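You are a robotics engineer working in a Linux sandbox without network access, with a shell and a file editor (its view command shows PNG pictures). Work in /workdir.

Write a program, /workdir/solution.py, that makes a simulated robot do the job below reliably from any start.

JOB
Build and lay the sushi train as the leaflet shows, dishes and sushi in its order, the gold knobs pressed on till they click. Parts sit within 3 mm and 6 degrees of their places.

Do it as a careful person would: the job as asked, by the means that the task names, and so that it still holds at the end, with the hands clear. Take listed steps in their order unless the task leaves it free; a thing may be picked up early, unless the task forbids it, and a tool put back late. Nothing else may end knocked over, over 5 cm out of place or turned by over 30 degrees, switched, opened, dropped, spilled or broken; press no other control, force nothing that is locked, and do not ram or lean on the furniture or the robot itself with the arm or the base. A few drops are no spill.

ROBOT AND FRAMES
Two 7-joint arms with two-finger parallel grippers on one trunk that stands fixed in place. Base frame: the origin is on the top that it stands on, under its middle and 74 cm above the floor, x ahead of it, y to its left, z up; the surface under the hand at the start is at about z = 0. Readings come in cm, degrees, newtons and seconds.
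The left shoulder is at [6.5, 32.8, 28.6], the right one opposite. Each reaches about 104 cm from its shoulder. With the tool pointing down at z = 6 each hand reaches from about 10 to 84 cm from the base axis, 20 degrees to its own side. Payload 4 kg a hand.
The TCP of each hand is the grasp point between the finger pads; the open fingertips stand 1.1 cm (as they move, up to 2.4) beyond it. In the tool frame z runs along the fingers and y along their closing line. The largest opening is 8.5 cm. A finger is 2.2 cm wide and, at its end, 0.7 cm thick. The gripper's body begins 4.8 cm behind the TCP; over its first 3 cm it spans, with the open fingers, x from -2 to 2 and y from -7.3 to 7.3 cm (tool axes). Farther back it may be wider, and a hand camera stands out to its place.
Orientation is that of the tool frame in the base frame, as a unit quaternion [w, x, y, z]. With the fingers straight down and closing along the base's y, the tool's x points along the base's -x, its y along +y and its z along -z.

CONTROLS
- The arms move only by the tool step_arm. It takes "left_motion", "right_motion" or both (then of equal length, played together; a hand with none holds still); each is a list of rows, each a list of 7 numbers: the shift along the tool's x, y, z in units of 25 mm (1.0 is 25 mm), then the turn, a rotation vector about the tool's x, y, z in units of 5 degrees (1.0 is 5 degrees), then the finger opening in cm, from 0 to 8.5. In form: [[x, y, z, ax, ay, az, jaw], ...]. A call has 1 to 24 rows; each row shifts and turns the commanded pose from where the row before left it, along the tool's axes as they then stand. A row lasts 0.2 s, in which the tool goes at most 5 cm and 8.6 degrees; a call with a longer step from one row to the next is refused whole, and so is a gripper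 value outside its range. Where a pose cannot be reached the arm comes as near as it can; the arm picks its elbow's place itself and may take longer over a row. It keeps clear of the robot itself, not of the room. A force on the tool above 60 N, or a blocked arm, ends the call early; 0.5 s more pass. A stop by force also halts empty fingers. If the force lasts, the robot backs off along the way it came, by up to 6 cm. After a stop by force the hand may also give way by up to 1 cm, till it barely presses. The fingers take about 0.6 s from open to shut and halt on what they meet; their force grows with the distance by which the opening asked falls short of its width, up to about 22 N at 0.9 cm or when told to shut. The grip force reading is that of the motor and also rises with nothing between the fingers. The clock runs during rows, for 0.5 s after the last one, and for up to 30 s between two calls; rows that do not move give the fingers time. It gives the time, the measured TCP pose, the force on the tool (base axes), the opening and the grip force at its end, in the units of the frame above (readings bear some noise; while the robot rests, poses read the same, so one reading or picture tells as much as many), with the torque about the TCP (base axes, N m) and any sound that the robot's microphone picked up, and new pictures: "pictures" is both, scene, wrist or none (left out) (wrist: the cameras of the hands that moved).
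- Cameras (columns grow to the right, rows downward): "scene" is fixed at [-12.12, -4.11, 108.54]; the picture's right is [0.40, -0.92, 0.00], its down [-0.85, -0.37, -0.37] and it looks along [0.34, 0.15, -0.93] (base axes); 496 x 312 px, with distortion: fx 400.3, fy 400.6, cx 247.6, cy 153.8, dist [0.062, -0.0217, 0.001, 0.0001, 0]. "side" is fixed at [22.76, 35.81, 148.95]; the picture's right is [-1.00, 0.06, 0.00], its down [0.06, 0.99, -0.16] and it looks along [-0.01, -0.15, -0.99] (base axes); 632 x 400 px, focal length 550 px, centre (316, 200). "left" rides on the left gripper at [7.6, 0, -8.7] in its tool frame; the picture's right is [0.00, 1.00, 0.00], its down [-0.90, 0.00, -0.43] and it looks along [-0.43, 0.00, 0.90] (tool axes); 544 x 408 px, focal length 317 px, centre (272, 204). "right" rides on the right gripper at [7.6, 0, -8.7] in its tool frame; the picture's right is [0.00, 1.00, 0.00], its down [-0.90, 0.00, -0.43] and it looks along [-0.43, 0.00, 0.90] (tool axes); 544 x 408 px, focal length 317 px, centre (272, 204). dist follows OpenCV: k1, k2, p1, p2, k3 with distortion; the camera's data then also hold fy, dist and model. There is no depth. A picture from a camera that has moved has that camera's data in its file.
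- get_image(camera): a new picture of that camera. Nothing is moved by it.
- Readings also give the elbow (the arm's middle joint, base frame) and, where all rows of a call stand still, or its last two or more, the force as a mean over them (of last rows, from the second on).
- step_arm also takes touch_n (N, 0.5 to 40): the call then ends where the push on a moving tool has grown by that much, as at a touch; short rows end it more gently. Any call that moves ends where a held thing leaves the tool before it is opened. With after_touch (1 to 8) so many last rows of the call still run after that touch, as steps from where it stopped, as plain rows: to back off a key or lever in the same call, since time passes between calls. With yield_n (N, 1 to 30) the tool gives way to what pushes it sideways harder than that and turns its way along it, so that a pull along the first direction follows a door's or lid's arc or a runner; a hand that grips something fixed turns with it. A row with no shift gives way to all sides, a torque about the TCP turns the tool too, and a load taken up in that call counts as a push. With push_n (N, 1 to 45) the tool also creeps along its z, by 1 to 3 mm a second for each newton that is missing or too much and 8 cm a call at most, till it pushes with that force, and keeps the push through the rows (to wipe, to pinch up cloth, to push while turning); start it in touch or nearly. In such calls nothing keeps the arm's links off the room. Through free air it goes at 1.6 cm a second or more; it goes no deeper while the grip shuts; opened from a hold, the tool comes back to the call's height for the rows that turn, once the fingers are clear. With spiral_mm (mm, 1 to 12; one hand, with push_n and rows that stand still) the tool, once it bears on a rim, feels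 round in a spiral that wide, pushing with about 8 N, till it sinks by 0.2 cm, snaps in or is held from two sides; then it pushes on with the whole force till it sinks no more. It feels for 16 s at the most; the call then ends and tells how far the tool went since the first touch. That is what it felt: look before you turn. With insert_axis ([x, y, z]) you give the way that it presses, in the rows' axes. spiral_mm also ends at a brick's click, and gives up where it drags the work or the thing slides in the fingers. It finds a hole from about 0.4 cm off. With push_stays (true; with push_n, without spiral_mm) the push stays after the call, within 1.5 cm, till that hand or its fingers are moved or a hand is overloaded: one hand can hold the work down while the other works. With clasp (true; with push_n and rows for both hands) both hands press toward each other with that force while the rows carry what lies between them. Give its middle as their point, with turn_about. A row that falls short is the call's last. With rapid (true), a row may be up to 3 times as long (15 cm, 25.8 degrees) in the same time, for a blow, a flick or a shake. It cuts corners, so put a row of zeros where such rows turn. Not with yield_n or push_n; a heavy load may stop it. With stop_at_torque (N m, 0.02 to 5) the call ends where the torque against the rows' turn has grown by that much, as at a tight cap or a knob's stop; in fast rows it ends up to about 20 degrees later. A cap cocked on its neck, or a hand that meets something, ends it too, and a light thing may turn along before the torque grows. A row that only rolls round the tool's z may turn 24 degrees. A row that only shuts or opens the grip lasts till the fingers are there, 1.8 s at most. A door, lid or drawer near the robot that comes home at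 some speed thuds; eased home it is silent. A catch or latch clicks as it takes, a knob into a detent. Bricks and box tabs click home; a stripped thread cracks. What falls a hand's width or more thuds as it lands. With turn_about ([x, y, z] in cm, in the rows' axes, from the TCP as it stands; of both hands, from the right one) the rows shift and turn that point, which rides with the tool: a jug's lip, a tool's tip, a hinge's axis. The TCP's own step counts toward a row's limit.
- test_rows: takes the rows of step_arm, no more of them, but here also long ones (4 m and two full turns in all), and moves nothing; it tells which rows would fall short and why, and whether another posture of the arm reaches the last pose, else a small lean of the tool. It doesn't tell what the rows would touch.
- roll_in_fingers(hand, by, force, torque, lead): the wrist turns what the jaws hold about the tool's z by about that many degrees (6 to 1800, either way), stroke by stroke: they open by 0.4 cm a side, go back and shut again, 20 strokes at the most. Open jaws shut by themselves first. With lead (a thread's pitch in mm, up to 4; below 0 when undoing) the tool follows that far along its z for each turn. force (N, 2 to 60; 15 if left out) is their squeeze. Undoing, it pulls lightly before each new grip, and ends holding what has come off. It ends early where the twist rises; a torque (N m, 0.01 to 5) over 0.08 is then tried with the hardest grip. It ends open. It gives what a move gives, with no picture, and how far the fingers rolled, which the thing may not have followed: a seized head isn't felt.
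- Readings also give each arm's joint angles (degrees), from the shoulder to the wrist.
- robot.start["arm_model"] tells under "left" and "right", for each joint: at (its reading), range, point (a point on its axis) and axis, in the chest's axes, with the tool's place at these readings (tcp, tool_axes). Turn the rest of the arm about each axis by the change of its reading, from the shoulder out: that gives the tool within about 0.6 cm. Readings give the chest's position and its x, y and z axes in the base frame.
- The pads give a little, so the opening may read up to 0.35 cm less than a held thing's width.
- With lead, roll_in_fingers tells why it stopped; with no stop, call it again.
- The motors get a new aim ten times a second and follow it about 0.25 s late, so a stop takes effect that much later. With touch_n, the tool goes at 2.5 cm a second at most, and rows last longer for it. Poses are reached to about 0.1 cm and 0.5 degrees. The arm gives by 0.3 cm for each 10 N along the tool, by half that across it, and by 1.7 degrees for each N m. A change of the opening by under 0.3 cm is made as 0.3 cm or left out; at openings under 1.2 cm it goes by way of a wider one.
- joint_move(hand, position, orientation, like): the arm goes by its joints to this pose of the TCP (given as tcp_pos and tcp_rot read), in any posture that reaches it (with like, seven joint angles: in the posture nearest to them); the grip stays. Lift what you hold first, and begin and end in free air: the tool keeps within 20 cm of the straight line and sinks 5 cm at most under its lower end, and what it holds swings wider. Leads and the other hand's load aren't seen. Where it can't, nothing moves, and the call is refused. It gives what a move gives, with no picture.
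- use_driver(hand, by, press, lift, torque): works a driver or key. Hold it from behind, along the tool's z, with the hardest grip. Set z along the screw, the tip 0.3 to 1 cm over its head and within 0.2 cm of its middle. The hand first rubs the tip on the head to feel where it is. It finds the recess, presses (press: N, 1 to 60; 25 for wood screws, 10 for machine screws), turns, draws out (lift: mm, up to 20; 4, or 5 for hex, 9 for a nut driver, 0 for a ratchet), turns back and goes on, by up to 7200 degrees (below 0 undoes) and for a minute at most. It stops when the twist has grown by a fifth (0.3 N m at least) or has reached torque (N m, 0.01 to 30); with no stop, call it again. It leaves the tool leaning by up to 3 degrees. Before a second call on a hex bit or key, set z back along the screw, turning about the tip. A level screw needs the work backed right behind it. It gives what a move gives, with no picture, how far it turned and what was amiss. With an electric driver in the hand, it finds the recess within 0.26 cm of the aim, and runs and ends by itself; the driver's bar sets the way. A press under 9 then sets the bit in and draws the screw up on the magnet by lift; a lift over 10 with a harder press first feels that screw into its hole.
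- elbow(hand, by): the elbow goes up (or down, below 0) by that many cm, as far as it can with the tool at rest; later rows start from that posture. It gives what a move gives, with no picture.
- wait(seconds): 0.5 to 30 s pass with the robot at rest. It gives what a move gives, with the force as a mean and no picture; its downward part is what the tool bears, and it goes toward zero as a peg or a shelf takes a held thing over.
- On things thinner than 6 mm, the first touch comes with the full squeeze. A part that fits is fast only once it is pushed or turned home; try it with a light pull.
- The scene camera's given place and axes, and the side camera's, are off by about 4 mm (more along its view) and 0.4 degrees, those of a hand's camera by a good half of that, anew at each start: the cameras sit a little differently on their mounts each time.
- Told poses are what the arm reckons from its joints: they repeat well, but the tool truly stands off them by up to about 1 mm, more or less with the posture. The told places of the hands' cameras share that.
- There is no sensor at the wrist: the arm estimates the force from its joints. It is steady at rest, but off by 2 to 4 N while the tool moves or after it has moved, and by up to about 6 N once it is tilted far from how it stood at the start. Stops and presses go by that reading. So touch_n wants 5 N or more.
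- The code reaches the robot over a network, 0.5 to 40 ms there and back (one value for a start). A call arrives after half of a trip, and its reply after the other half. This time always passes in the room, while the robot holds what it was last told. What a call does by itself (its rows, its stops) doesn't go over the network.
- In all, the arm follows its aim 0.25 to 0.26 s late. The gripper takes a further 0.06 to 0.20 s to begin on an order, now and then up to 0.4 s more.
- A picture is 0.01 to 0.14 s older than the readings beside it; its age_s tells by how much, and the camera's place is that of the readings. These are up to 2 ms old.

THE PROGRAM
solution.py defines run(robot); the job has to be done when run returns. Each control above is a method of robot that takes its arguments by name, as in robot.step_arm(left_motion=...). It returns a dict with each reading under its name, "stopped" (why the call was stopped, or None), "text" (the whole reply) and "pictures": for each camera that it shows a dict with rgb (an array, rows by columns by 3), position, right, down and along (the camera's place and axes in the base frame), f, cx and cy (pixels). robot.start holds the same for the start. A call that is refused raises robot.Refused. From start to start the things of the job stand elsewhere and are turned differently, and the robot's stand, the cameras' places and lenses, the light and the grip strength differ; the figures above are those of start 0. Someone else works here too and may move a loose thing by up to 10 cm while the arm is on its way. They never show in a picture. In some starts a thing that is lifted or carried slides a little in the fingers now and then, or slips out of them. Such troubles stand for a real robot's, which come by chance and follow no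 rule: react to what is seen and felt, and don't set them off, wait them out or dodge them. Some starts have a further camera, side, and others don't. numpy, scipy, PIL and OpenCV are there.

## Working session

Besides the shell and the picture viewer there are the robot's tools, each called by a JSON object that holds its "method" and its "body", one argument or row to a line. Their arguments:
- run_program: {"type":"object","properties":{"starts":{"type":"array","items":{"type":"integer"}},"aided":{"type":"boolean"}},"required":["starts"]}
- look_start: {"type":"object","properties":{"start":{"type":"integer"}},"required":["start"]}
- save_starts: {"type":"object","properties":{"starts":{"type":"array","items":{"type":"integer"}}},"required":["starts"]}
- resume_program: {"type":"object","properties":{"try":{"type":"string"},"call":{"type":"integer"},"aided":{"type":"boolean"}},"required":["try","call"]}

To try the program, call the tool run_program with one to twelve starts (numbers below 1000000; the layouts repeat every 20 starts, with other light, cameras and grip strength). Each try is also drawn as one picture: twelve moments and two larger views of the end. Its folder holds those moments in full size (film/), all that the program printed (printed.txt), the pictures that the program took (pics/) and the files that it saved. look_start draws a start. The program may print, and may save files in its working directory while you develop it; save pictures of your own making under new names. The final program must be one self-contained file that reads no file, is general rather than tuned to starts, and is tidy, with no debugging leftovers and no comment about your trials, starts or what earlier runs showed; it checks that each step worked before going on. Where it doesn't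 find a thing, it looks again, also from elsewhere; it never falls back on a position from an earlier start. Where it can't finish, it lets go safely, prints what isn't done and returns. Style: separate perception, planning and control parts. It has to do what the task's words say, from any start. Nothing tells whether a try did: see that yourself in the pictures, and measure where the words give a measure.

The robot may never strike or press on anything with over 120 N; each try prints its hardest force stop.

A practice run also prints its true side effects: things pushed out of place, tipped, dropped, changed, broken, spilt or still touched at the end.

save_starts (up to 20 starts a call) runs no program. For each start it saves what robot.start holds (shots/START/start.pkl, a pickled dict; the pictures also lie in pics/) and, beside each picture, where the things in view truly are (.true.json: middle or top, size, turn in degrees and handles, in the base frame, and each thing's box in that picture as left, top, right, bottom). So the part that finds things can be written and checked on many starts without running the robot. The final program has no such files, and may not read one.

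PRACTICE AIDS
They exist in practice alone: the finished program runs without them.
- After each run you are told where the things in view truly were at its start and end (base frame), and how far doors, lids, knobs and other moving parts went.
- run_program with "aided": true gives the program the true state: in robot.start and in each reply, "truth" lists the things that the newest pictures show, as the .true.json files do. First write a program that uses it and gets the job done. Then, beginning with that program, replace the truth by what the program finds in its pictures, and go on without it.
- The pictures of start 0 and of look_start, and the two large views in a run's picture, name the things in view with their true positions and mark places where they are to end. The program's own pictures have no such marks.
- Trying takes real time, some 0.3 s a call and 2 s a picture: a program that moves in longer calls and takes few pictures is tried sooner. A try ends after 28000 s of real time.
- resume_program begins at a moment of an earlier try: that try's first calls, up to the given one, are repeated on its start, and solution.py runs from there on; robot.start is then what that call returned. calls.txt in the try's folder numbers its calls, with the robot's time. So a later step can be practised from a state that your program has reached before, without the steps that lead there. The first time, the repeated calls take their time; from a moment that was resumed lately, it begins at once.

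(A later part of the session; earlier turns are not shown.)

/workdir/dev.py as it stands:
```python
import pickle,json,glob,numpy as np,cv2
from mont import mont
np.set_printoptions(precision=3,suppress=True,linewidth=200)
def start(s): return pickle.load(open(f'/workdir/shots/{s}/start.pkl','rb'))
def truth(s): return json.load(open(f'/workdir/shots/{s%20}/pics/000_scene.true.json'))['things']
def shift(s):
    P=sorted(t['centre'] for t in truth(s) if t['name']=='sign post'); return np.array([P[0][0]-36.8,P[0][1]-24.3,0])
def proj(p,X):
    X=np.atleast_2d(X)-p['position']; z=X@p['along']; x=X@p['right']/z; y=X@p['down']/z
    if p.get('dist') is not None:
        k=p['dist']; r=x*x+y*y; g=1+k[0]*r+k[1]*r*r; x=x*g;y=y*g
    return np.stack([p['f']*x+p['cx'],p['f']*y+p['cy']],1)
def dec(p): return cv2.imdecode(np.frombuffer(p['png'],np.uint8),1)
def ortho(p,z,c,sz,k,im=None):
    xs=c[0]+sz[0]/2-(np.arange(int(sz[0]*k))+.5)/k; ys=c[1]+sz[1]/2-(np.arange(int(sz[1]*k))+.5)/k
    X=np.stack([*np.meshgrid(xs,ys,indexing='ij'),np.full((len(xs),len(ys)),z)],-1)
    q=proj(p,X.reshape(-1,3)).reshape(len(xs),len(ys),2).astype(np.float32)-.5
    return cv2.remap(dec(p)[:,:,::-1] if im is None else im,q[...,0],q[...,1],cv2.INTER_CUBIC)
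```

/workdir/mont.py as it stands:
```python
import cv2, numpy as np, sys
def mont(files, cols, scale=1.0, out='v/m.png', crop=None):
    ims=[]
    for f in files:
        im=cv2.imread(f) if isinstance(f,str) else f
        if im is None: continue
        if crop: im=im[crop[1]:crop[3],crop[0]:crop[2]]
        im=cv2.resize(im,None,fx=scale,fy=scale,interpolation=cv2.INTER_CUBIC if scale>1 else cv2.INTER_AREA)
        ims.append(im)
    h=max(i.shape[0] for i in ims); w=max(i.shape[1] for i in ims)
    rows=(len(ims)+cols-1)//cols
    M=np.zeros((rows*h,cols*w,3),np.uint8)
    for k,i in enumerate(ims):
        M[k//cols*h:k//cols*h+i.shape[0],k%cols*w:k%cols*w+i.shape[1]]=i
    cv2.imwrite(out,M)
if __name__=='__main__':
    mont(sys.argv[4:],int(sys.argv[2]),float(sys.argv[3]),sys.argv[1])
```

{"method": "run_program", "body": {
  "starts": [22,23,24,27,30,31,32,33,37,38,34,36],
  "aided": true
}}

```text
start 22: the program ran to its end; ended at 91 s after 50 calls; force stops 0; side effects: none; picture: runs/012_start22/film.png
truly, at the start (base frame, cm): mini soy flask middle [20.9, 9.4, 3.5], turned -149.0 degrees; sign post middle [36.8, 40.5, 7.1], turned -90.0 degrees; red post sleeve middle [41.7, 42.1, 3.2], turned 32.0 degrees; sign post middle [36.8, 34.3, 7.1], turned -90.0 degrees; red post sleeve middle [34.6, 46.6, 0.9], turned 0.0 degrees; slip-on sushi sign middle [50.0, 33.5, 3.8], turned 5.0 degrees; red footed dish middle [46.9, -33.7, 1.7], turned -7.0 degrees; egg nigiri middle [36.3, -25.0, 2.5], turned -164.0 degrees; blue footed dish middle [17.5, -29.4, 1.1], turned 25.0 degrees; carrot nigiri middle [41.2, -15.9, 2.5], turned 86.0 degrees; white footed dish middle [45.0, -3.0, 2.4], turned -152.0 degrees; seaweed roll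 middle [35.9, -19.8, 2.5], turned 44.0 degrees; green footed dish middle [25.6, -13.6, 2.4], turned 10.0 degrees; beetroot nigiri middle [47.4, 6.9, 2.5], turned 55.0 degrees; black footed dish middle [19.2, -4.4, 2.4], turned 15.0 degrees; cucumber nigiri middle [45.5, -18.6, 2.5], turned -124.0 degrees
truly, at the end (base frame, cm): mini soy flask middle [20.9, 9.4, 3.5], turned -149.0 degrees; sign post middle [36.8, 40.5, 7.1], turned -90.0 degrees; red post sleeve middle [41.7, 42.1, 3.2], turned 32.0 degrees; sign post middle [36.8, 34.3, 7.1], turned -90.0 degrees; red post sleeve middle [34.6, 46.6, 0.9], turned 0.0 degrees; slip-on sushi sign middle [50.0, 33.5, 3.8], turned 5.0 degrees; red footed dish middle [46.9, -33.7, 1.7], turned -7.0 degrees; egg nigiri middle [36.3, -25.0, 2.5], turned -164.0 degrees; blue footed dish middle [17.5, -29.4, 1.1], turned 25.0 degrees; carrot nigiri middle [41.2, -15.9, 2.5], turned 86.0 degrees; white footed dish middle [45.0, -3.0, 2.4], turned -152.0 degrees; seaweed roll middle [35.9, -19.8, 2.5], turned 44.0 degrees; green footed dish middle [25.6, -13.6, 2.4], turned 10.0 degrees; beetroot nigiri middle [47.4, 6.9, 2.5], turned 55.0 degrees; black footed dish middle [19.2, -4.4, 2.4], turned 15.0 degrees; cucumber nigiri middle [45.5, -18.6, 2.5], turned -124.0 degrees

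start 23: the program ran to its end; ended at 104 s after 53 calls; force stops 0; side effects: none; picture: runs/012_start23/film.png
truly, at the start (base frame, cm): mini soy flask middle [16.3, 22.4, 1.0], turned 91.0 degrees; sign post middle [36.8, 30.5, 7.1], turned -90.0 degrees; red post sleeve middle [31.1, 36.1, 1.5], turned 169.0 degrees; sign post middle [36.8, 24.3, 7.1], turned -90.0 degrees; red post sleeve middle [36.2, 38.7, 0.9], turned 171.0 degrees; slip-on sushi sign middle [48.3, 24.3, 4.0], turned -153.0 degrees; red footed dish middle [45.7, -39.5, 2.4], turned -102.0 degrees; egg nigiri middle [44.3, -32.1, 2.5], turned -15.0 degrees; blue footed dish middle [20.9, -36.9, 2.4], turned 156.0 degrees; carrot nigiri middle [49.8, -11.0, 0.6], turned 91.0 degrees; white footed dish middle [32.8, -24.5, 2.4], turned -90.0 degrees; seaweed roll middle [50.7, -31.7, 0.9], turned -92.0 degrees; green footed dish middle [22.1, -19.4, 2.4], turned 179.0 degrees; beetroot nigiri middle [44.3, -18.1, 2.5], turned -68.0 degrees; black footed dish middle [19.3, -42.8, 2.4], turned 100.0 degrees; cucumber nigiri middle [42.7, -29.0, 2.5], turned 8.0 degrees
truly, at the end (base frame, cm): mini soy flask middle [16.3, 22.4, 1.0], turned 91.0 degrees; sign post middle [36.8, 30.5, 7.1], turned -90.0 degrees; red post sleeve middle [31.1, 36.1, 1.5], turned 169.0 degrees; sign post middle [36.8, 24.3, 7.1], turned -90.0 degrees; red post sleeve middle [36.2, 38.7, 0.9], turned 171.0 degrees; slip-on sushi sign middle [48.3, 24.3, 4.0], turned -153.0 degrees; red footed dish middle [45.7, -39.5, 2.4], turned -102.0 degrees; egg nigiri middle [44.3, -32.1, 2.5], turned -15.0 degrees; blue footed dish middle [20.9, -36.9, 2.4], turned 156.0 degrees; carrot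 nigiri middle [49.8, -11.0, 0.6], turned 91.0 degrees; white footed dish middle [32.8, -24.5, 2.4], turned -90.0 degrees; seaweed roll middle [50.7, -31.7, 0.9], turned -92.0 degrees; green footed dish middle [22.1, -19.4, 2.4], turned 179.0 degrees; beetroot nigiri middle [44.3, -18.1, 2.5], turned -68.0 degrees; black footed dish middle [19.3, -42.8, 2.4], turned 100.0 degrees; cucumber nigiri middle [42.7, -29.0, 2.5], turned 8.0 degrees

start 24: the program ran to its end; ended at 100 s after 50 calls; force stops 0; side effects: none; picture: runs/012_start24/film.png
truly, at the start (base frame, cm): mini soy flask middle [20.5, 41.1, 3.5], turned -100.0 degrees; sign post middle [31.8, 45.5, 7.1], turned -90.0 degrees; red post sleeve middle [32.8, 34.6, 3.2], turned -75.0 degrees; sign post middle [31.8, 39.3, 7.1], turned -90.0 degrees; red post sleeve middle [30.6, 42.8, 3.2], turned -168.0 degrees; slip-on sushi sign middle [32.3, 53.2, 0.8], turned 177.0 degrees; red footed dish middle [32.6, -16.7, 2.4], turned -78.0 degrees; egg nigiri middle [27.7, -26.5, 2.5], turned 49.0 degrees; blue footed dish middle [12.5, -5.2, 1.1], turned 48.0 degrees; carrot nigiri middle [40.7, -4.7, 2.5], turned 25.0 degrees; white footed dish middle [27.8, -9.5, 2.4], turned -90.0 degrees; seaweed roll middle [42.3, -24.5, 2.5], turned -24.0 degrees; green footed dish middle [12.5, -24.8, 1.1], turned -1.0 degrees; beetroot nigiri middle [39.2, 5.5, 2.5], turned -14.0 degrees; black footed dish middle [21.8, -9.3, 2.4], turned -96.0 degrees; cucumber nigiri middle [38.2, -14.1, 2.5], turned 130.0 degrees
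truly, at the end (base frame, cm): mini soy flask middle [20.5, 41.1, 3.5], turned -100.0 degrees; sign post middle [31.8, 45.5, 7.1], turned -90.0 degrees; red post sleeve middle [32.8, 34.6, 3.2], turned -75.0 degrees; sign post middle [31.8, 39.3, 7.1], turned -90.0 degrees; red post sleeve middle [30.6, 42.8, 3.2], turned -168.0 degrees; slip-on sushi sign middle [32.3, 53.2, 0.8], turned 177.0 degrees; red footed dish middle [38.5, -20.7, 2.4], turned -80.0 degrees; egg nigiri middle [27.7, -26.5, 2.5], turned 49.0 degrees; blue footed dish middle [12.5, -5.2, 1.1], turned 48.0 degrees; carrot nigiri middle [40.7, -4.7, 2.5], turned 25.0 degrees; white footed dish middle [27.8, -9.5, 2.4], turned -90.0 degrees; seaweed roll middle [42.3, -24.5, 2.5], turned -24.0 degrees; green footed dish middle [12.5, -24.8, 1.1], turned -1.0 degrees; beetroot nigiri middle [39.2, 5.5, 2.5], turned -14.0 degrees; black footed dish middle [21.8, -9.3, 2.4], turned -96.0 degrees; cucumber nigiri middle [38.2, -14.1, 2.5], turned 130.0 degrees

start 27: the program ran to its end; ended at 92 s after 44 calls; force stops 0; side effects: none; picture: runs/012_start27/film.png
truly, at the start (base frame, cm): mini soy flask middle [17.7, -4.4, 1.8], turned -116.0 degrees; sign post middle [36.8, 30.5, 7.1], turned -90.0 degrees; red post sleeve middle [32.1, 25.5, 3.2], turned -74.0 degrees; sign post middle [36.8, 24.3, 7.1], turned -90.0 degrees; red post sleeve middle [30.5, 36.7, 1.5], turned -41.0 degrees; slip-on sushi sign middle [47.2, 27.6, 4.0], turned 49.0 degrees; red footed dish middle [49.5, -33.4, 1.7], turned -67.0 degrees; egg nigiri middle [29.5, -40.9, 2.5], turned 114.0 degrees; blue footed dish middle [22.7, 8.4, 2.4], turned -179.0 degrees; carrot nigiri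 middle [45.5, -1.3, 2.5], turned 168.0 degrees; white footed dish middle [44.9, -11.3, 2.4], turned -170.0 degrees; seaweed roll middle [42.7, -40.5, 2.5], turned -96.0 degrees; green footed dish middle [18.1, -42.9, 1.7], turned 32.0 degrees; beetroot nigiri middle [36.0, -25.8, 2.5], turned 31.0 degrees; black footed dish middle [21.5, -21.2, 2.4], turned -118.0 degrees; cucumber nigiri middle [41.6, -31.5, 2.5], turned -30.0 degrees
truly, at the end (base frame, cm): mini soy flask middle [17.7, -4.4, 1.8], turned -116.0 degrees; sign post middle [36.8, 30.5, 7.1], turned -90.0 degrees; red post sleeve middle [32.1, 25.5, 3.2], turned -74.0 degrees; sign post middle [36.8, 24.3, 7.1], turned -90.0 degrees; red post sleeve middle [30.5, 36.7, 1.5], turned -41.0 degrees; slip-on sushi sign middle [47.2, 27.6, 4.0], turned 49.0 degrees; red footed dish middle [49.5, -33.4, 1.7], turned -67.0 degrees; egg nigiri middle [29.5, -40.9, 2.5], turned 114.0 degrees; blue footed dish middle [22.7, 8.4, 2.4], turned -179.0 degrees; carrot nigiri middle [45.5, -1.3, 2.5], turned 168.0 degrees; white footed dish middle [44.9, -11.3, 2.4], turned -170.0 degrees; seaweed roll middle [42.7, -40.5, 2.5], turned -96.0 degrees; green footed dish middle [18.1, -42.9, 1.7], turned 32.0 degrees; black footed dish middle [21.5, -21.2, 2.4], turned -118.0 degrees; cucumber nigiri middle [41.6, -31.5, 2.5], turned -30.0 degrees; gold post knob middle [44.9, 4.2, 2.8], turned 125.0 degrees

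start 30: the program ran to its end; ended at 88 s after 46 calls; force stops 0; side effects: none; picture: runs/012_start30/film.png
truly, at the start (base frame, cm): mini soy flask middle [25.2, 36.5, 1.8], turned -20.0 degrees; sign post middle [36.8, 30.5, 7.1], turned -90.0 degrees; red post sleeve middle [35.4, 34.9, 3.2], turned -25.0 degrees; sign post middle [36.8, 24.3, 7.1], turned -90.0 degrees; red post sleeve middle [49.9, 24.5, 1.5], turned 44.0 degrees; slip-on sushi sign middle [42.3, 36.4, 3.8], turned 72.0 degrees; red footed dish middle [49.5, -29.8, 1.7], turned 105.0 degrees; egg nigiri middle [39.1, -44.3, 0.8], turned 81.0 degrees; blue footed dish middle [20.5, -37.3, 2.4], turned 53.0 degrees; carrot nigiri middle [46.7, -2.6, 2.5], turned -24.0 degrees; white footed dish middle [45.9, -7.9, 2.4], turned 102.0 degrees; seaweed roll middle [38.5, -35.3, 2.5], turned -105.0 degrees; green footed dish middle [19.4, -18.9, 2.4], turned 1.0 degrees; beetroot nigiri middle [47.4, -23.1, 2.5], turned 30.0 degrees; black footed dish middle [17.5, -27.1, 1.1], turned -65.0 degrees; cucumber nigiri middle [41.8, -33.2, 2.5], turned 76.0 degrees
truly, at the end (base frame, cm): mini soy flask middle [25.2, 36.5, 1.8], turned -20.0 degrees; sign post middle [36.8, 30.5, 7.1], turned -90.0 degrees; red post sleeve middle [35.4, 34.9, 3.2], turned -25.0 degrees; sign post middle [36.8, 24.3, 7.1], turned -90.0 degrees; red post sleeve middle [49.9, 24.5, 1.5], turned 44.0 degrees; slip-on sushi sign middle [42.3, 36.4, 3.8], turned 72.0 degrees; red footed dish middle [49.5, -29.8, 1.7], turned 105.0 degrees; egg nigiri middle [39.1, -44.3, 0.8], turned 81.0 degrees; blue footed dish middle [20.5, -37.3, 2.4], turned 53.0 degrees; carrot nigiri middle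 [46.7, -2.6, 2.5], turned -24.0 degrees; white footed dish middle [45.9, -7.9, 2.4], turned 102.0 degrees; seaweed roll middle [38.5, -35.3, 2.5], turned -105.0 degrees; green footed dish middle [19.4, -18.9, 2.4], turned 1.0 degrees; beetroot nigiri middle [47.4, -23.1, 2.5], turned 30.0 degrees; black footed dish middle [17.5, -27.1, 1.1], turned -65.0 degrees; cucumber nigiri middle [41.8, -33.2, 2.5], turned 76.0 degrees

start 31: the program ran to its end; ended at 93 s after 49 calls; force stops 0; side effects: none; picture: runs/012_start31/film.png
truly, at the start (base frame, cm): mini soy flask middle [22.7, 11.0, 3.5], turned -142.0 degrees; sign post middle [36.8, 30.5, 7.1], turned -90.0 degrees; red post sleeve middle [30.3, 30.5, 3.2], turned -90.0 degrees; sign post middle [36.8, 24.3, 7.1], turned -90.0 degrees; red post sleeve middle [34.3, 37.4, 0.9], turned -28.0 degrees; slip-on sushi sign middle [48.4, 29.8, 4.0], turned -39.0 degrees; red footed dish middle [48.3, -39.6, 2.4], turned -42.0 degrees; egg nigiri middle [38.6, -32.2, 2.5], turned -53.0 degrees; blue footed dish middle [24.7, -43.9, 1.6], turned 174.0 degrees; carrot nigiri middle [35.0, -24.0, 2.5], turned 42.0 degrees; white footed dish middle [45.2, -24.0, 2.4], turned 124.0 degrees; seaweed roll middle [37.0, -41.4, 2.5], turned 75.0 degrees; green footed dish middle [20.7, -37.1, 2.4], turned 26.0 degrees; beetroot nigiri middle [46.5, -5.6, 2.5], turned 167.0 degrees; black footed dish middle [21.4, -7.5, 2.4], turned -62.0 degrees; cucumber nigiri middle [41.7, -44.9, 0.6], turned 1.0 degrees
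truly, at the end (base frame, cm): mini soy flask middle [22.7, 11.0, 3.5], turned -142.0 degrees; sign post middle [36.8, 30.5, 7.1], turned -90.0 degrees; red post sleeve middle [30.3, 30.5, 3.2], turned -90.0 degrees; sign post middle [36.8, 24.3, 7.1], turned -90.0 degrees; red post sleeve middle [34.3, 37.4, 0.9], turned -28.0 degrees; slip-on sushi sign middle [48.4, 29.8, 4.0], turned -39.0 degrees; red footed dish middle [48.3, -39.6, 2.4], turned -42.0 degrees; egg nigiri middle [38.6, -32.2, 2.5], turned -53.0 degrees; blue footed dish middle [24.7, -43.9, 1.6], turned 174.0 degrees; carrot nigiri middle [35.0, -24.0, 2.5], turned 42.0 degrees; white footed dish middle [45.2, -24.0, 2.4], turned 124.0 degrees; seaweed roll middle [37.0, -41.4, 2.5], turned 75.0 degrees; green footed dish middle [20.7, -37.1, 2.4], turned 26.0 degrees; beetroot nigiri middle [46.5, -5.6, 2.5], turned 167.0 degrees; black footed dish middle [21.4, -7.5, 2.4], turned -62.0 degrees; cucumber nigiri middle [41.7, -44.9, 0.6], turned 1.0 degrees

start 32: the program ran to its end; ended at 84 s after 42 calls; force stops 0; side effects: none; picture: runs/012_start32/film.png
truly, at the start (base frame, cm): mini soy flask middle [24.9, 34.8, 3.5], turned -134.0 degrees; sign post middle [36.8, 30.5, 7.1], turned -90.0 degrees; red post sleeve middle [37.2, 36.1, 1.5], turned -179.0 degrees; sign post middle [36.8, 24.3, 7.1], turned -90.0 degrees; red post sleeve middle [33.8, 28.7, 3.2], turned -8.0 degrees; slip-on sushi sign middle [51.9, 25.1, 1.7], turned 34.0 degrees; red footed dish middle [44.5, -36.5, 2.4], turned -151.0 degrees; egg nigiri middle [28.2, -45.5, 0.6], turned 0.0 degrees; blue footed dish middle [20.0, -21.7, 2.4], turned -157.0 degrees; carrot nigiri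 middle [42.2, -21.9, 2.5], turned 167.0 degrees; white footed dish middle [32.8, -24.5, 2.4], turned -90.0 degrees; seaweed roll middle [46.5, -44.0, 0.8], turned 156.0 degrees; green footed dish middle [20.0, -38.5, 2.4], turned 50.0 degrees; beetroot nigiri middle [45.7, -6.0, 2.5], turned -53.0 degrees; black footed dish middle [19.9, -30.5, 2.4], turned 108.0 degrees; cucumber nigiri middle [44.0, -30.8, 2.5], turned 53.0 degrees
truly, at the end (base frame, cm): mini soy flask middle [24.9, 34.8, 3.5], turned -134.0 degrees; sign post middle [36.8, 30.5, 7.1], turned -90.0 degrees; red post sleeve middle [37.2, 36.1, 1.5], turned -179.0 degrees; sign post middle [36.8, 24.3, 7.1], turned -90.0 degrees; red post sleeve middle [33.8, 28.7, 3.2], turned -8.0 degrees; slip-on sushi sign middle [51.9, 25.1, 1.7], turned 34.0 degrees; red footed dish middle [44.5, -36.5, 2.4], turned -151.0 degrees; egg nigiri middle [28.2, -45.5, 0.6], turned 0.0 degrees; blue footed dish middle [20.0, -21.7, 2.4], turned -157.0 degrees; carrot nigiri middle [42.2, -21.9, 2.5], turned 167.0 degrees; white footed dish middle [32.8, -24.5, 2.4], turned -90.0 degrees; seaweed roll middle [46.5, -44.0, 0.8], turned 156.0 degrees; green footed dish middle [20.0, -38.5, 2.4], turned 50.0 degrees; beetroot nigiri middle [45.7, -6.0, 2.5], turned -53.0 degrees; black footed dish middle [19.9, -30.5, 2.4], turned 108.0 degrees; cucumber nigiri middle [44.0, -30.8, 2.5], turned 53.0 degrees

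start 33: the program ran to its end; ended at 91 s after 49 calls; force stops 0; side effects: none; picture: runs/012_start33/film.png
truly, at the start (base frame, cm): mini soy flask middle [14.0, 17.2, 0.9], turned -132.0 degrees; sign post middle [36.8, 30.5, 7.1], turned -90.0 degrees; red post sleeve middle [44.2, 36.2, 1.5], turned 144.0 degrees; sign post middle [36.8, 24.3, 7.1], turned -90.0 degrees; red post sleeve middle [38.1, 37.1, 0.9], turned -1.0 degrees; slip-on sushi sign middle [50.2, 23.6, 1.8], turned 28.0 degrees; red footed dish middle [42.9, -30.1, 2.4], turned 160.0 degrees; egg nigiri middle [31.6, -30.2, 2.5], turned -94.0 degrees; blue footed dish middle [22.4, 3.7, 2.4], turned 99.0 degrees; carrot nigiri middle [47.8, -20.2, 2.5], turned -93.0 degrees; white footed dish middle [29.4, -23.7, 2.4], turned 47.0 degrees; seaweed roll middle [37.3, -31.4, 2.5], turned 30.0 degrees; green footed dish middle [19.5, -26.9, 2.4], turned 107.0 degrees; beetroot nigiri middle [45.2, -14.7, 2.5], turned 24.0 degrees; black footed dish middle [16.7, -5.6, 0.7], turned 104.0 degrees; cucumber nigiri middle [45.8, -42.5, 2.5], turned -9.0 degrees
truly, at the end (base frame, cm): mini soy flask middle [14.0, 17.2, 0.9], turned -132.0 degrees; sign post middle [36.8, 30.5, 7.1], turned -90.0 degrees; red post sleeve middle [44.2, 36.2, 1.5], turned 144.0 degrees; sign post middle [36.8, 24.3, 7.1], turned -90.0 degrees; red post sleeve middle [38.1, 37.1, 0.9], turned -1.0 degrees; slip-on sushi sign middle [50.2, 23.6, 1.8], turned 28.0 degrees; red footed dish middle [42.9, -30.1, 2.4], turned 160.0 degrees; egg nigiri middle [31.6, -30.2, 2.5], turned -94.0 degrees; blue footed dish middle [22.4, 3.7, 2.4], turned 99.0 degrees; carrot nigiri middle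 [47.8, -20.2, 2.5], turned -93.0 degrees; white footed dish middle [29.4, -23.7, 2.4], turned 47.0 degrees; seaweed roll middle [37.3, -31.4, 2.5], turned 30.0 degrees; green footed dish middle [19.5, -26.9, 2.4], turned 107.0 degrees; beetroot nigiri middle [45.2, -14.7, 2.5], turned 24.0 degrees; black footed dish middle [16.7, -5.6, 0.7], turned 104.0 degrees; cucumber nigiri middle [45.8, -42.5, 2.5], turned -9.0 degrees

start 37: the program ran to its end; ended at 103 s after 54 calls; force stops 0; side effects: none; picture: runs/012_start37/film.png
truly, at the start (base frame, cm): mini soy flask middle [11.9, 20.0, 1.8], turned 149.0 degrees; sign post middle [31.8, 35.5, 7.1], turned -90.0 degrees; red post sleeve middle [25.5, 38.9, 3.2], turned 29.0 degrees; sign post middle [31.8, 29.3, 7.1], turned -90.0 degrees; red post sleeve middle [28.8, 42.8, 0.9], turned -166.0 degrees; slip-on sushi sign middle [25.1, 32.6, 4.0], turned -180.0 degrees; red footed dish middle [39.8, -33.8, 2.4], turned -18.0 degrees; egg nigiri middle [26.8, -39.2, 0.6], turned 1.0 degrees; blue footed dish middle [15.0, -35.5, 2.4], turned 142.0 degrees; carrot nigiri middle [42.4, 3.9, 2.5], turned -82.0 degrees; white footed dish middle [41.6, -20.2, 2.4], turned 51.0 degrees; seaweed roll middle [45.9, -26.7, 0.9], turned -90.0 degrees; green footed dish middle [19.2, -28.2, 2.4], turned 154.0 degrees; beetroot nigiri middle [38.8, -4.5, 2.5], turned 172.0 degrees; black footed dish middle [13.1, -14.9, 1.7], turned -58.0 degrees; cucumber nigiri middle [41.2, -39.5, 0.8], turned 156.0 degrees
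truly, at the end (base frame, cm): mini soy flask middle [11.9, 20.0, 1.8], turned 149.0 degrees; sign post middle [31.8, 35.5, 7.1], turned -90.0 degrees; red post sleeve middle [25.5, 38.9, 3.2], turned 29.0 degrees; sign post middle [31.8, 29.3, 7.1], turned -90.0 degrees; red post sleeve middle [28.8, 42.8, 0.9], turned -166.0 degrees; slip-on sushi sign middle [25.1, 32.6, 4.0], turned -180.0 degrees; red footed dish middle [39.8, -33.8, 2.4], turned -18.0 degrees; egg nigiri middle [26.8, -39.2, 0.6], turned 1.0 degrees; blue footed dish middle [15.0, -35.5, 2.4], turned 142.0 degrees; carrot nigiri middle [42.4, 3.9, 2.5], turned -82.0 degrees; white footed dish middle [41.6, -20.2, 2.4], turned 51.0 degrees; seaweed roll middle [45.9, -26.7, 0.9], turned -90.0 degrees; green footed dish middle [19.2, -28.2, 2.4], turned 154.0 degrees; beetroot nigiri middle [38.8, -4.5, 2.5], turned 172.0 degrees; black footed dish middle [13.1, -14.9, 1.7], turned -58.0 degrees; cucumber nigiri middle [41.2, -39.5, 0.8], turned 156.0 degrees
-12 33 joint_move was refused: it found no way there; nothing moved
-12 -30 joint_move was refused: it found no way there; nothing moved

start 38: the program ran to its end; ended at 119 s after 57 calls; force stops 0; side effects: none; picture: runs/012_start38/film.png
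truly, at the start (base frame, cm): mini soy flask middle [22.3, 38.8, 1.0], turned 10.0 degrees; sign post middle [36.8, 30.5, 7.1], turned -90.0 degrees; red post sleeve middle [33.3, 28.1, 3.2], turned 116.0 degrees; sign post middle [36.8, 24.3, 7.1], turned -90.0 degrees; red post sleeve middle [39.0, 38.5, 0.9], turned 161.0 degrees; slip-on sushi sign middle [44.8, 26.4, 4.0], turned 77.0 degrees; red footed dish middle [45.0, -30.7, 2.4], turned -5.0 degrees; egg nigiri middle [43.2, -44.1, 0.6], turned 0.0 degrees; blue footed dish middle [16.5, -30.9, 0.7], turned -63.0 degrees; carrot nigiri middle [40.6, -24.0, 2.5], turned -109.0 degrees; white footed dish middle [32.8, -24.5, 2.4], turned -90.0 degrees; seaweed roll middle [35.7, -30.3, 2.5], turned -129.0 degrees; green footed dish middle [21.9, -44.3, 1.1], turned 23.0 degrees; beetroot nigiri middle [45.4, -11.3, 2.5], turned -62.0 degrees; black footed dish middle [18.1, -18.6, 1.7], turned 93.0 degrees; cucumber nigiri middle [38.6, -38.4, 2.5], turned -130.0 degrees
truly, at the end (base frame, cm): mini soy flask middle [22.3, 38.8, 1.0], turned 10.0 degrees; sign post middle [36.8, 30.5, 7.1], turned -90.0 degrees; red post sleeve middle [33.3, 28.1, 3.2], turned 116.0 degrees; sign post middle [36.8, 24.3, 7.1], turned -90.0 degrees; red post sleeve middle [39.0, 38.5, 0.9], turned 161.0 degrees; slip-on sushi sign middle [44.8, 26.4, 4.0], turned 77.0 degrees; red footed dish middle [45.0, -30.7, 2.4], turned -5.0 degrees; egg nigiri middle [43.2, -44.1, 0.6], turned 0.0 degrees; blue footed dish middle [16.5, -30.9, 0.7], turned -63.0 degrees; carrot nigiri middle [40.6, -24.0, 2.5], turned -109.0 degrees; white footed dish middle [32.8, -24.5, 2.4], turned -90.0 degrees; seaweed roll middle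 [35.7, -30.3, 2.5], turned -129.0 degrees; green footed dish middle [21.9, -44.3, 1.1], turned 23.0 degrees; beetroot nigiri middle [45.4, -11.3, 2.5], turned -62.0 degrees; black footed dish middle [18.1, -18.6, 1.7], turned 93.0 degrees; cucumber nigiri middle [38.6, -38.4, 2.5], turned -130.0 degrees

start 34: the program ran to its end; ended at 83 s after 42 calls; force stops 0; side effects: none; picture: runs/012_start34/film.png
truly, at the start (base frame, cm): mini soy flask middle [14.8, -4.4, 3.5], turned 99.0 degrees; sign post middle [31.8, 30.5, 7.1], turned -90.0 degrees; red post sleeve middle [42.6, 25.7, 3.2], turned 110.0 degrees; sign post middle [31.8, 24.3, 7.1], turned -90.0 degrees; red post sleeve middle [36.2, 21.3, 3.2], turned -17.0 degrees; slip-on sushi sign middle [39.3, 23.5, 4.0], turned -90.0 degrees; red footed dish middle [26.7, -38.0, 2.4], turned 81.0 degrees; egg nigiri middle [36.6, -41.8, 2.5], turned 12.0 degrees; blue footed dish middle [13.1, -19.0, 1.7], turned 78.0 degrees; carrot nigiri middle [35.4, -27.0, 2.5], turned -75.0 degrees; white footed dish middle [27.8, -24.5, 2.4], turned -90.0 degrees; seaweed roll middle [43.6, -28.7, 2.5], turned 113.0 degrees; green footed dish middle [15.9, -35.5, 2.4], turned -81.0 degrees; beetroot nigiri middle [40.9, -22.0, 2.5], turned 58.0 degrees; black footed dish middle [12.6, -10.0, 1.1], turned 163.0 degrees; cucumber nigiri middle [43.4, -34.9, 2.5], turned 161.0 degrees
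truly, at the end (base frame, cm): mini soy flask middle [14.8, -4.4, 3.5], turned 99.0 degrees; sign post middle [31.8, 30.5, 7.1], turned -90.0 degrees; red post sleeve middle [42.6, 25.7, 3.2], turned 110.0 degrees; sign post middle [31.8, 24.3, 7.1], turned -90.0 degrees; red post sleeve middle [36.2, 21.3, 3.2], turned -17.0 degrees; slip-on sushi sign middle [39.3, 23.5, 4.0], turned -90.0 degrees; red footed dish middle [26.7, -38.0, 2.4], turned 81.0 degrees; egg nigiri middle [36.6, -41.8, 2.5], turned 12.0 degrees; blue footed dish middle [13.1, -19.0, 1.7], turned 78.0 degrees; carrot nigiri middle [35.4, -27.0, 2.5], turned -75.0 degrees; white footed dish middle [27.8, -24.5, 2.4], turned -90.0 degrees; seaweed roll middle [43.6, -28.7, 2.5], turned 113.0 degrees; green footed dish middle [15.9, -35.5, 2.4], turned -81.0 degrees; beetroot nigiri middle [40.9, -22.0, 2.5], turned 58.0 degrees; black footed dish middle [12.6, -10.0, 1.1], turned 163.0 degrees; cucumber nigiri middle [43.4, -34.9, 2.5], turned 161.0 degrees

start 36: the program ran to its end; ended at 75 s after 35 calls; force stops 0; side effects: none; picture: runs/012_start36/film.png
truly, at the start (base frame, cm): mini soy flask middle [20.5, 19.2, 3.5], turned 11.0 degrees; sign post middle [36.8, 30.5, 7.1], turned -90.0 degrees; red post sleeve middle [30.6, 34.1, 3.2], turned -93.0 degrees; sign post middle [36.8, 24.3, 7.1], turned -90.0 degrees; red post sleeve middle [36.0, 33.8, 3.2], turned -158.0 degrees; slip-on sushi sign middle [44.8, 28.4, 4.0], turned 71.0 degrees; red footed dish middle [48.7, -36.3, 2.4], turned 149.0 degrees; egg nigiri middle [39.9, -32.9, 2.5], turned 98.0 degrees; blue footed dish middle [19.4, -5.2, 2.4], turned 17.0 degrees; carrot nigiri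 middle [42.3, -23.0, 2.5], turned 100.0 degrees; white footed dish middle [32.8, -24.5, 2.4], turned -90.0 degrees; seaweed roll middle [40.8, -39.3, 2.5], turned -143.0 degrees; green footed dish middle [26.4, -33.3, 2.4], turned 105.0 degrees; beetroot nigiri middle [48.5, -26.6, 2.5], turned 43.0 degrees; black footed dish middle [16.3, -12.1, 0.7], turned 122.0 degrees; cucumber nigiri middle [38.1, -44.9, 0.8], turned -52.0 degrees
truly, at the end (base frame, cm): mini soy flask middle [20.5, 19.2, 3.5], turned 11.0 degrees; sign post middle [36.8, 30.5, 7.1], turned -90.0 degrees; red post sleeve middle [30.6, 34.1, 3.2], turned -93.0 degrees; sign post middle [36.8, 24.3, 7.1], turned -90.0 degrees; red post sleeve middle [36.0, 33.8, 3.2], turned -158.0 degrees; slip-on sushi sign middle [44.8, 28.4, 4.0], turned 71.0 degrees; red footed dish middle [48.7, -36.3, 2.4], turned 149.0 degrees; egg nigiri middle [39.9, -32.9, 2.5], turned 98.0 degrees; blue footed dish middle [19.4, -5.2, 2.4], turned 17.0 degrees; carrot nigiri middle [42.3, -23.0, 2.5], turned 100.0 degrees; white footed dish middle [32.8, -24.5, 2.4], turned -90.0 degrees; seaweed roll middle [40.8, -39.3, 2.5], turned -143.0 degrees; green footed dish middle [26.4, -33.3, 2.4], turned 105.0 degrees; beetroot nigiri middle [48.5, -26.6, 2.5], turned 43.0 degrees; black footed dish middle [16.3, -12.1, 0.7], turned 122.0 degrees; gold post knob middle [33.8, 17.8, 2.8], turned 151.0 degrees
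```

```bash
cd /workdir
python3 - <<'P'
from dev import *
o=[]
for s in (23,33):
    L=pickle.load(open(f'runs/012_start{s}/log.pkl','rb'))
    print(s,[p['tag'] for p in L])
    o+=[dec(p)[::-1,::-1,::-1] for p in L if p['tag']=='survey']+[dec(L[0])[::-1,::-1,::-1]]
mont(o,4,0.9)
P
```

```text
23 ['start', 'start', 'survey', 'survey', 'survey', 'survey', 'mini soy flask', 'mini soy flask', 'slip-on sushi sign', 'sign post', 'red post sleeve', 'red post sleeve', 'red post sleeve', 'survey', 'survey', 'survey', 'carrot nigiri', 'carrot nigiri', 'white footed dish', 'seaweed roll', 'seaweed roll', 'blue footed dish', 'red footed dish', 'black footed dish']
33 ['start', 'start', 'survey', 'survey', 'survey', 'survey', 'blue footed dish', 'mini soy flask', 'mini soy flask', 'slip-on sushi sign', 'slip-on sushi sign', 'sign post', 'red post sleeve', 'red post sleeve', 'survey', 'survey', 'survey', 'beetroot nigiri', 'green footed dish', 'red footed dish', 'egg nigiri']
```

View /workdir/v/m.png

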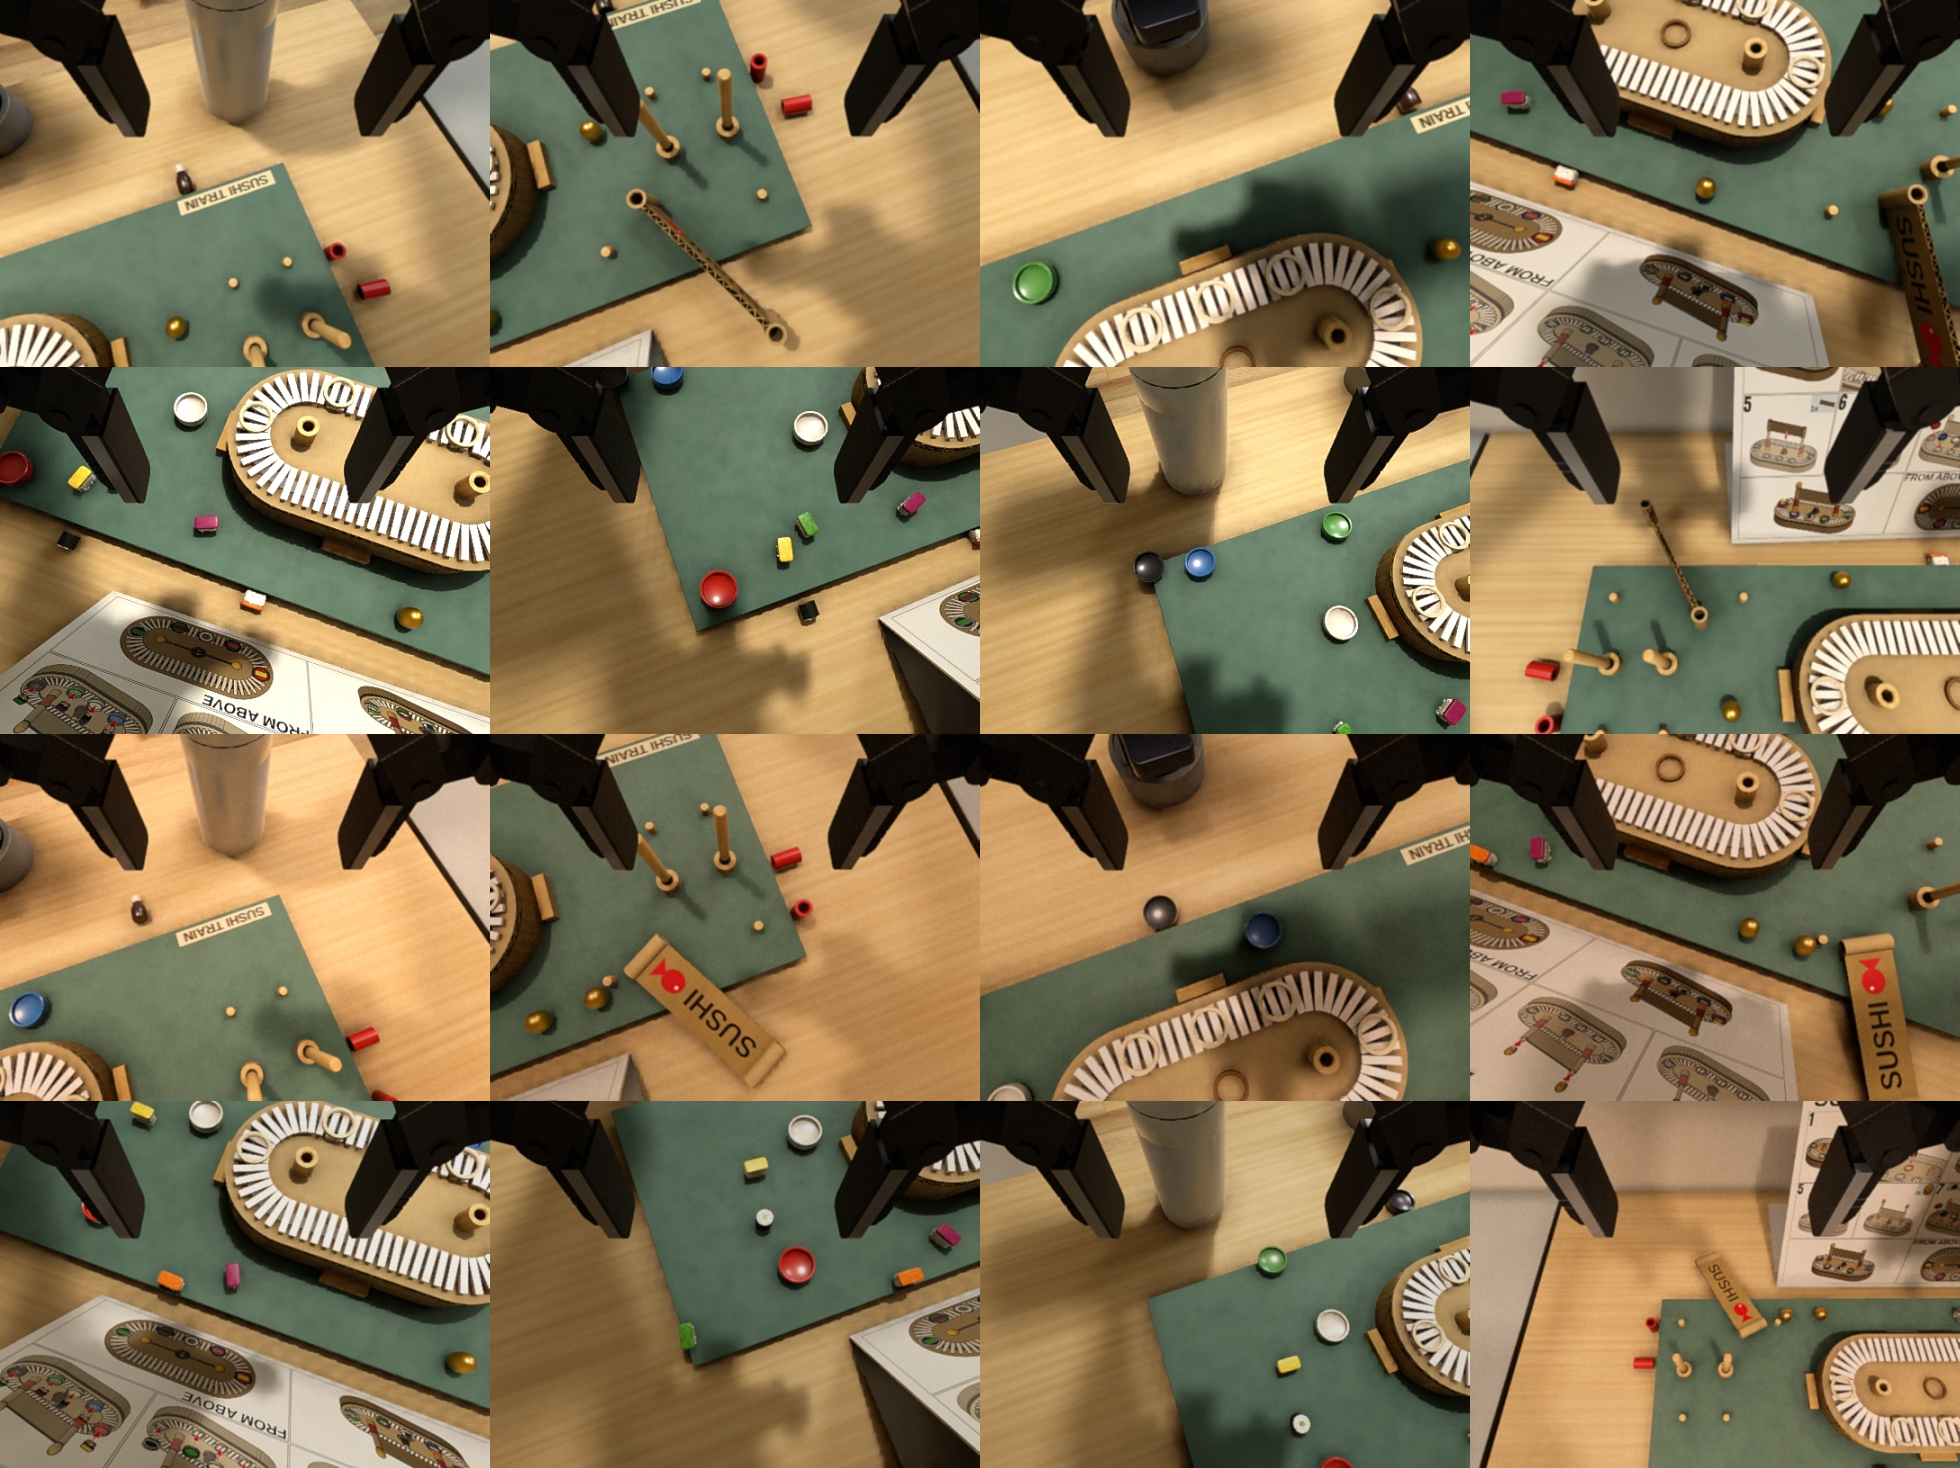

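```bash
cd /workdir && python3 - <<'P'
from dev import *
from t1 import mkview
o=[]
for s in (22,23,24,27,30,31,32,33,37,38,34,36):
    L=pickle.load(open(f'runs/012_start{s}/log.pkl','rb'))
    for p in L:
        if p['tag'] in ('start','survey') or 'sign' in p['tag']: continue
        im=dec(p)[:,:,::-1]; c=(272,188)
        cr=im[c[1]-52:c[1]+52,c[0]-52:c[0]+52][::-1,::-1].copy()
        cv2.putText(cr,str(s),(0,10),0,.35,(255,255,255)); o.append(cr)
print(len(o))
mont(o,15,1.25)
P
```

```text
121
```

View /workdir/v/m.png

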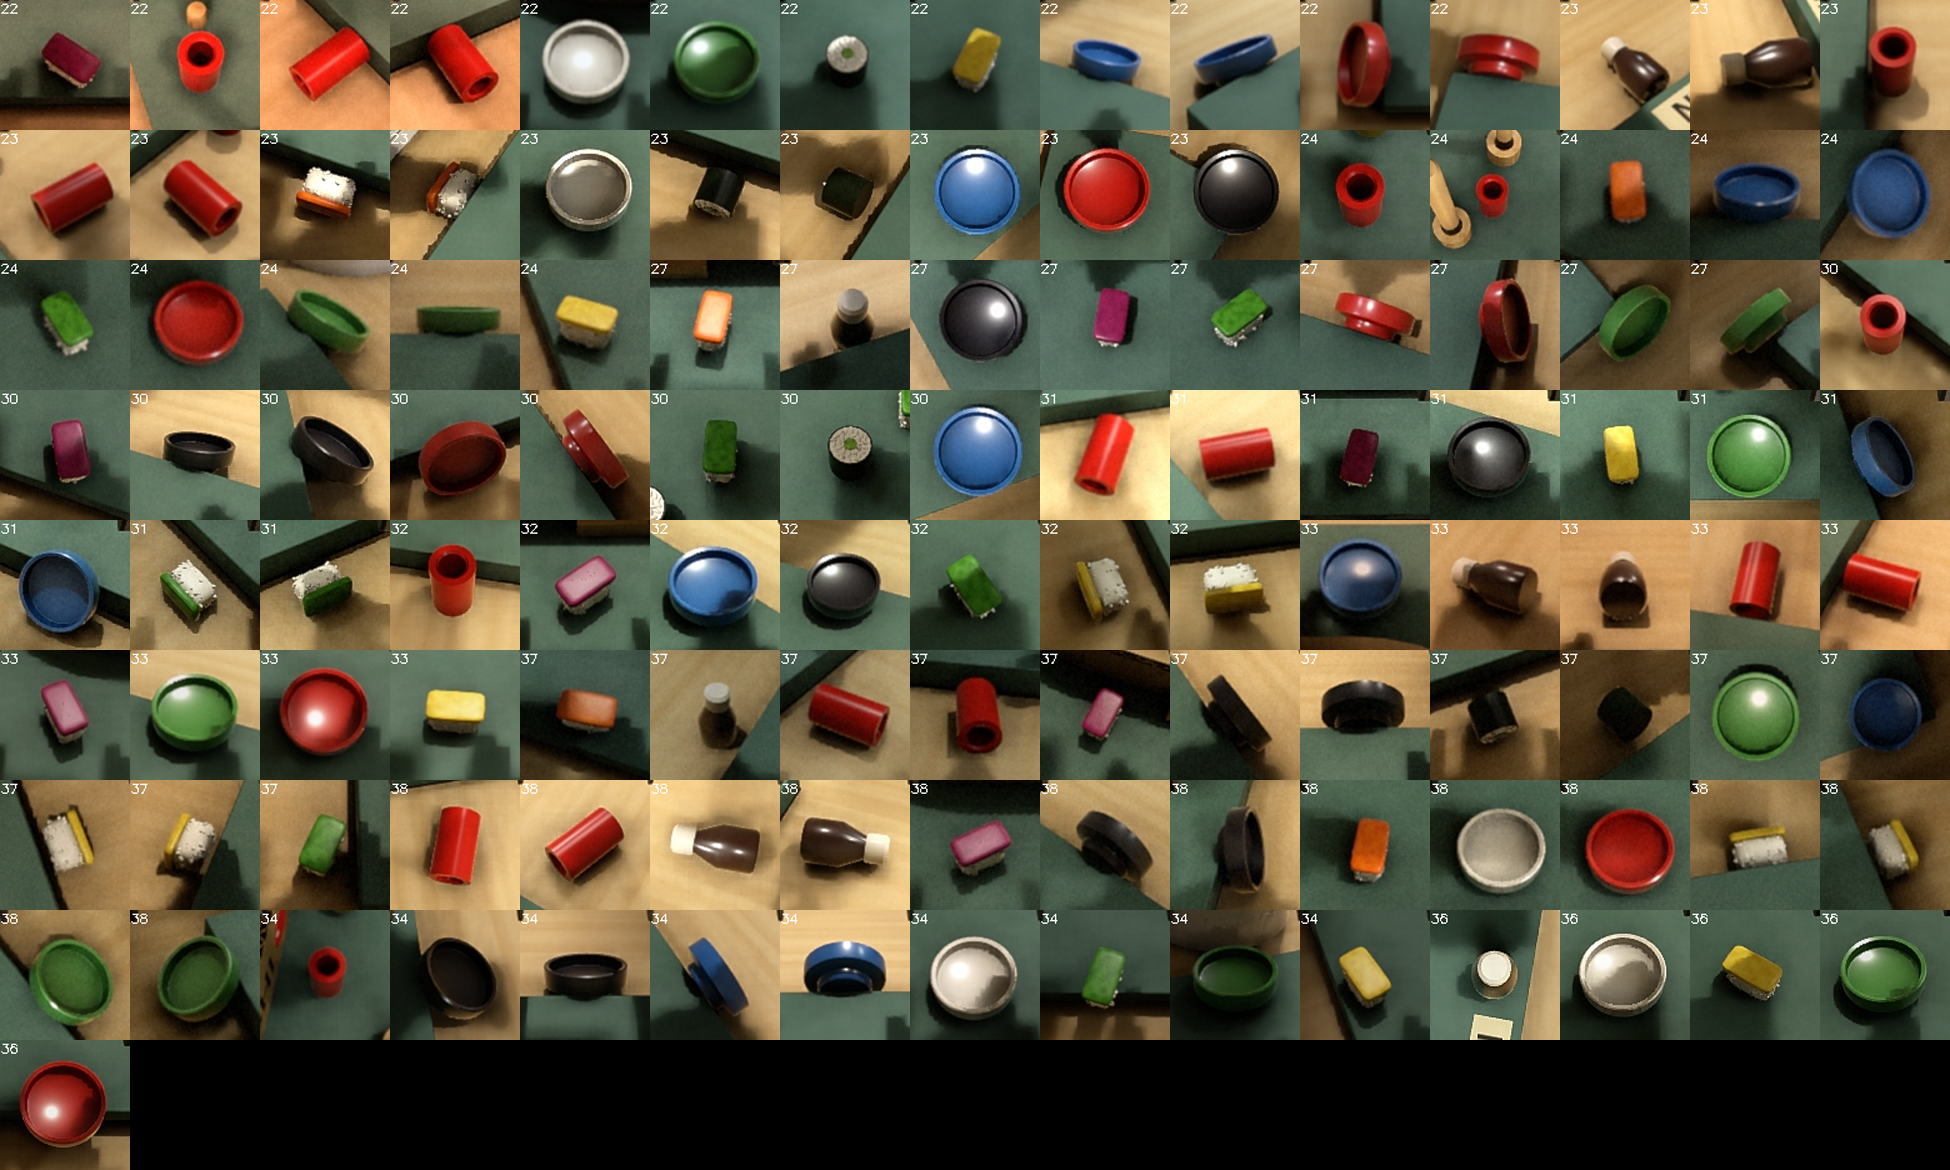

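```bash
cd /workdir && python3 - <<'P'
from dev import *
o=[]
for s in (22,23,24,27,30,31,32,33,37,38,34,36):
    L=pickle.load(open(f'runs/012_start{s}/log.pkl','rb'))
    for p in L:
        if 'sushi sign' in p['tag'] or (p['tag']=='sign post' and s in (23,33)):
            im=dec(p)[:,:,::-1]; cr=im[30:330,92:452][::-1,::-1].copy()
            cv2.putText(cr,str(s),(0,10),0,.45,(255,255,255)); o.append(cr)
print(len(o))
mont(o,5,1.05)
P
```

```text
19
```

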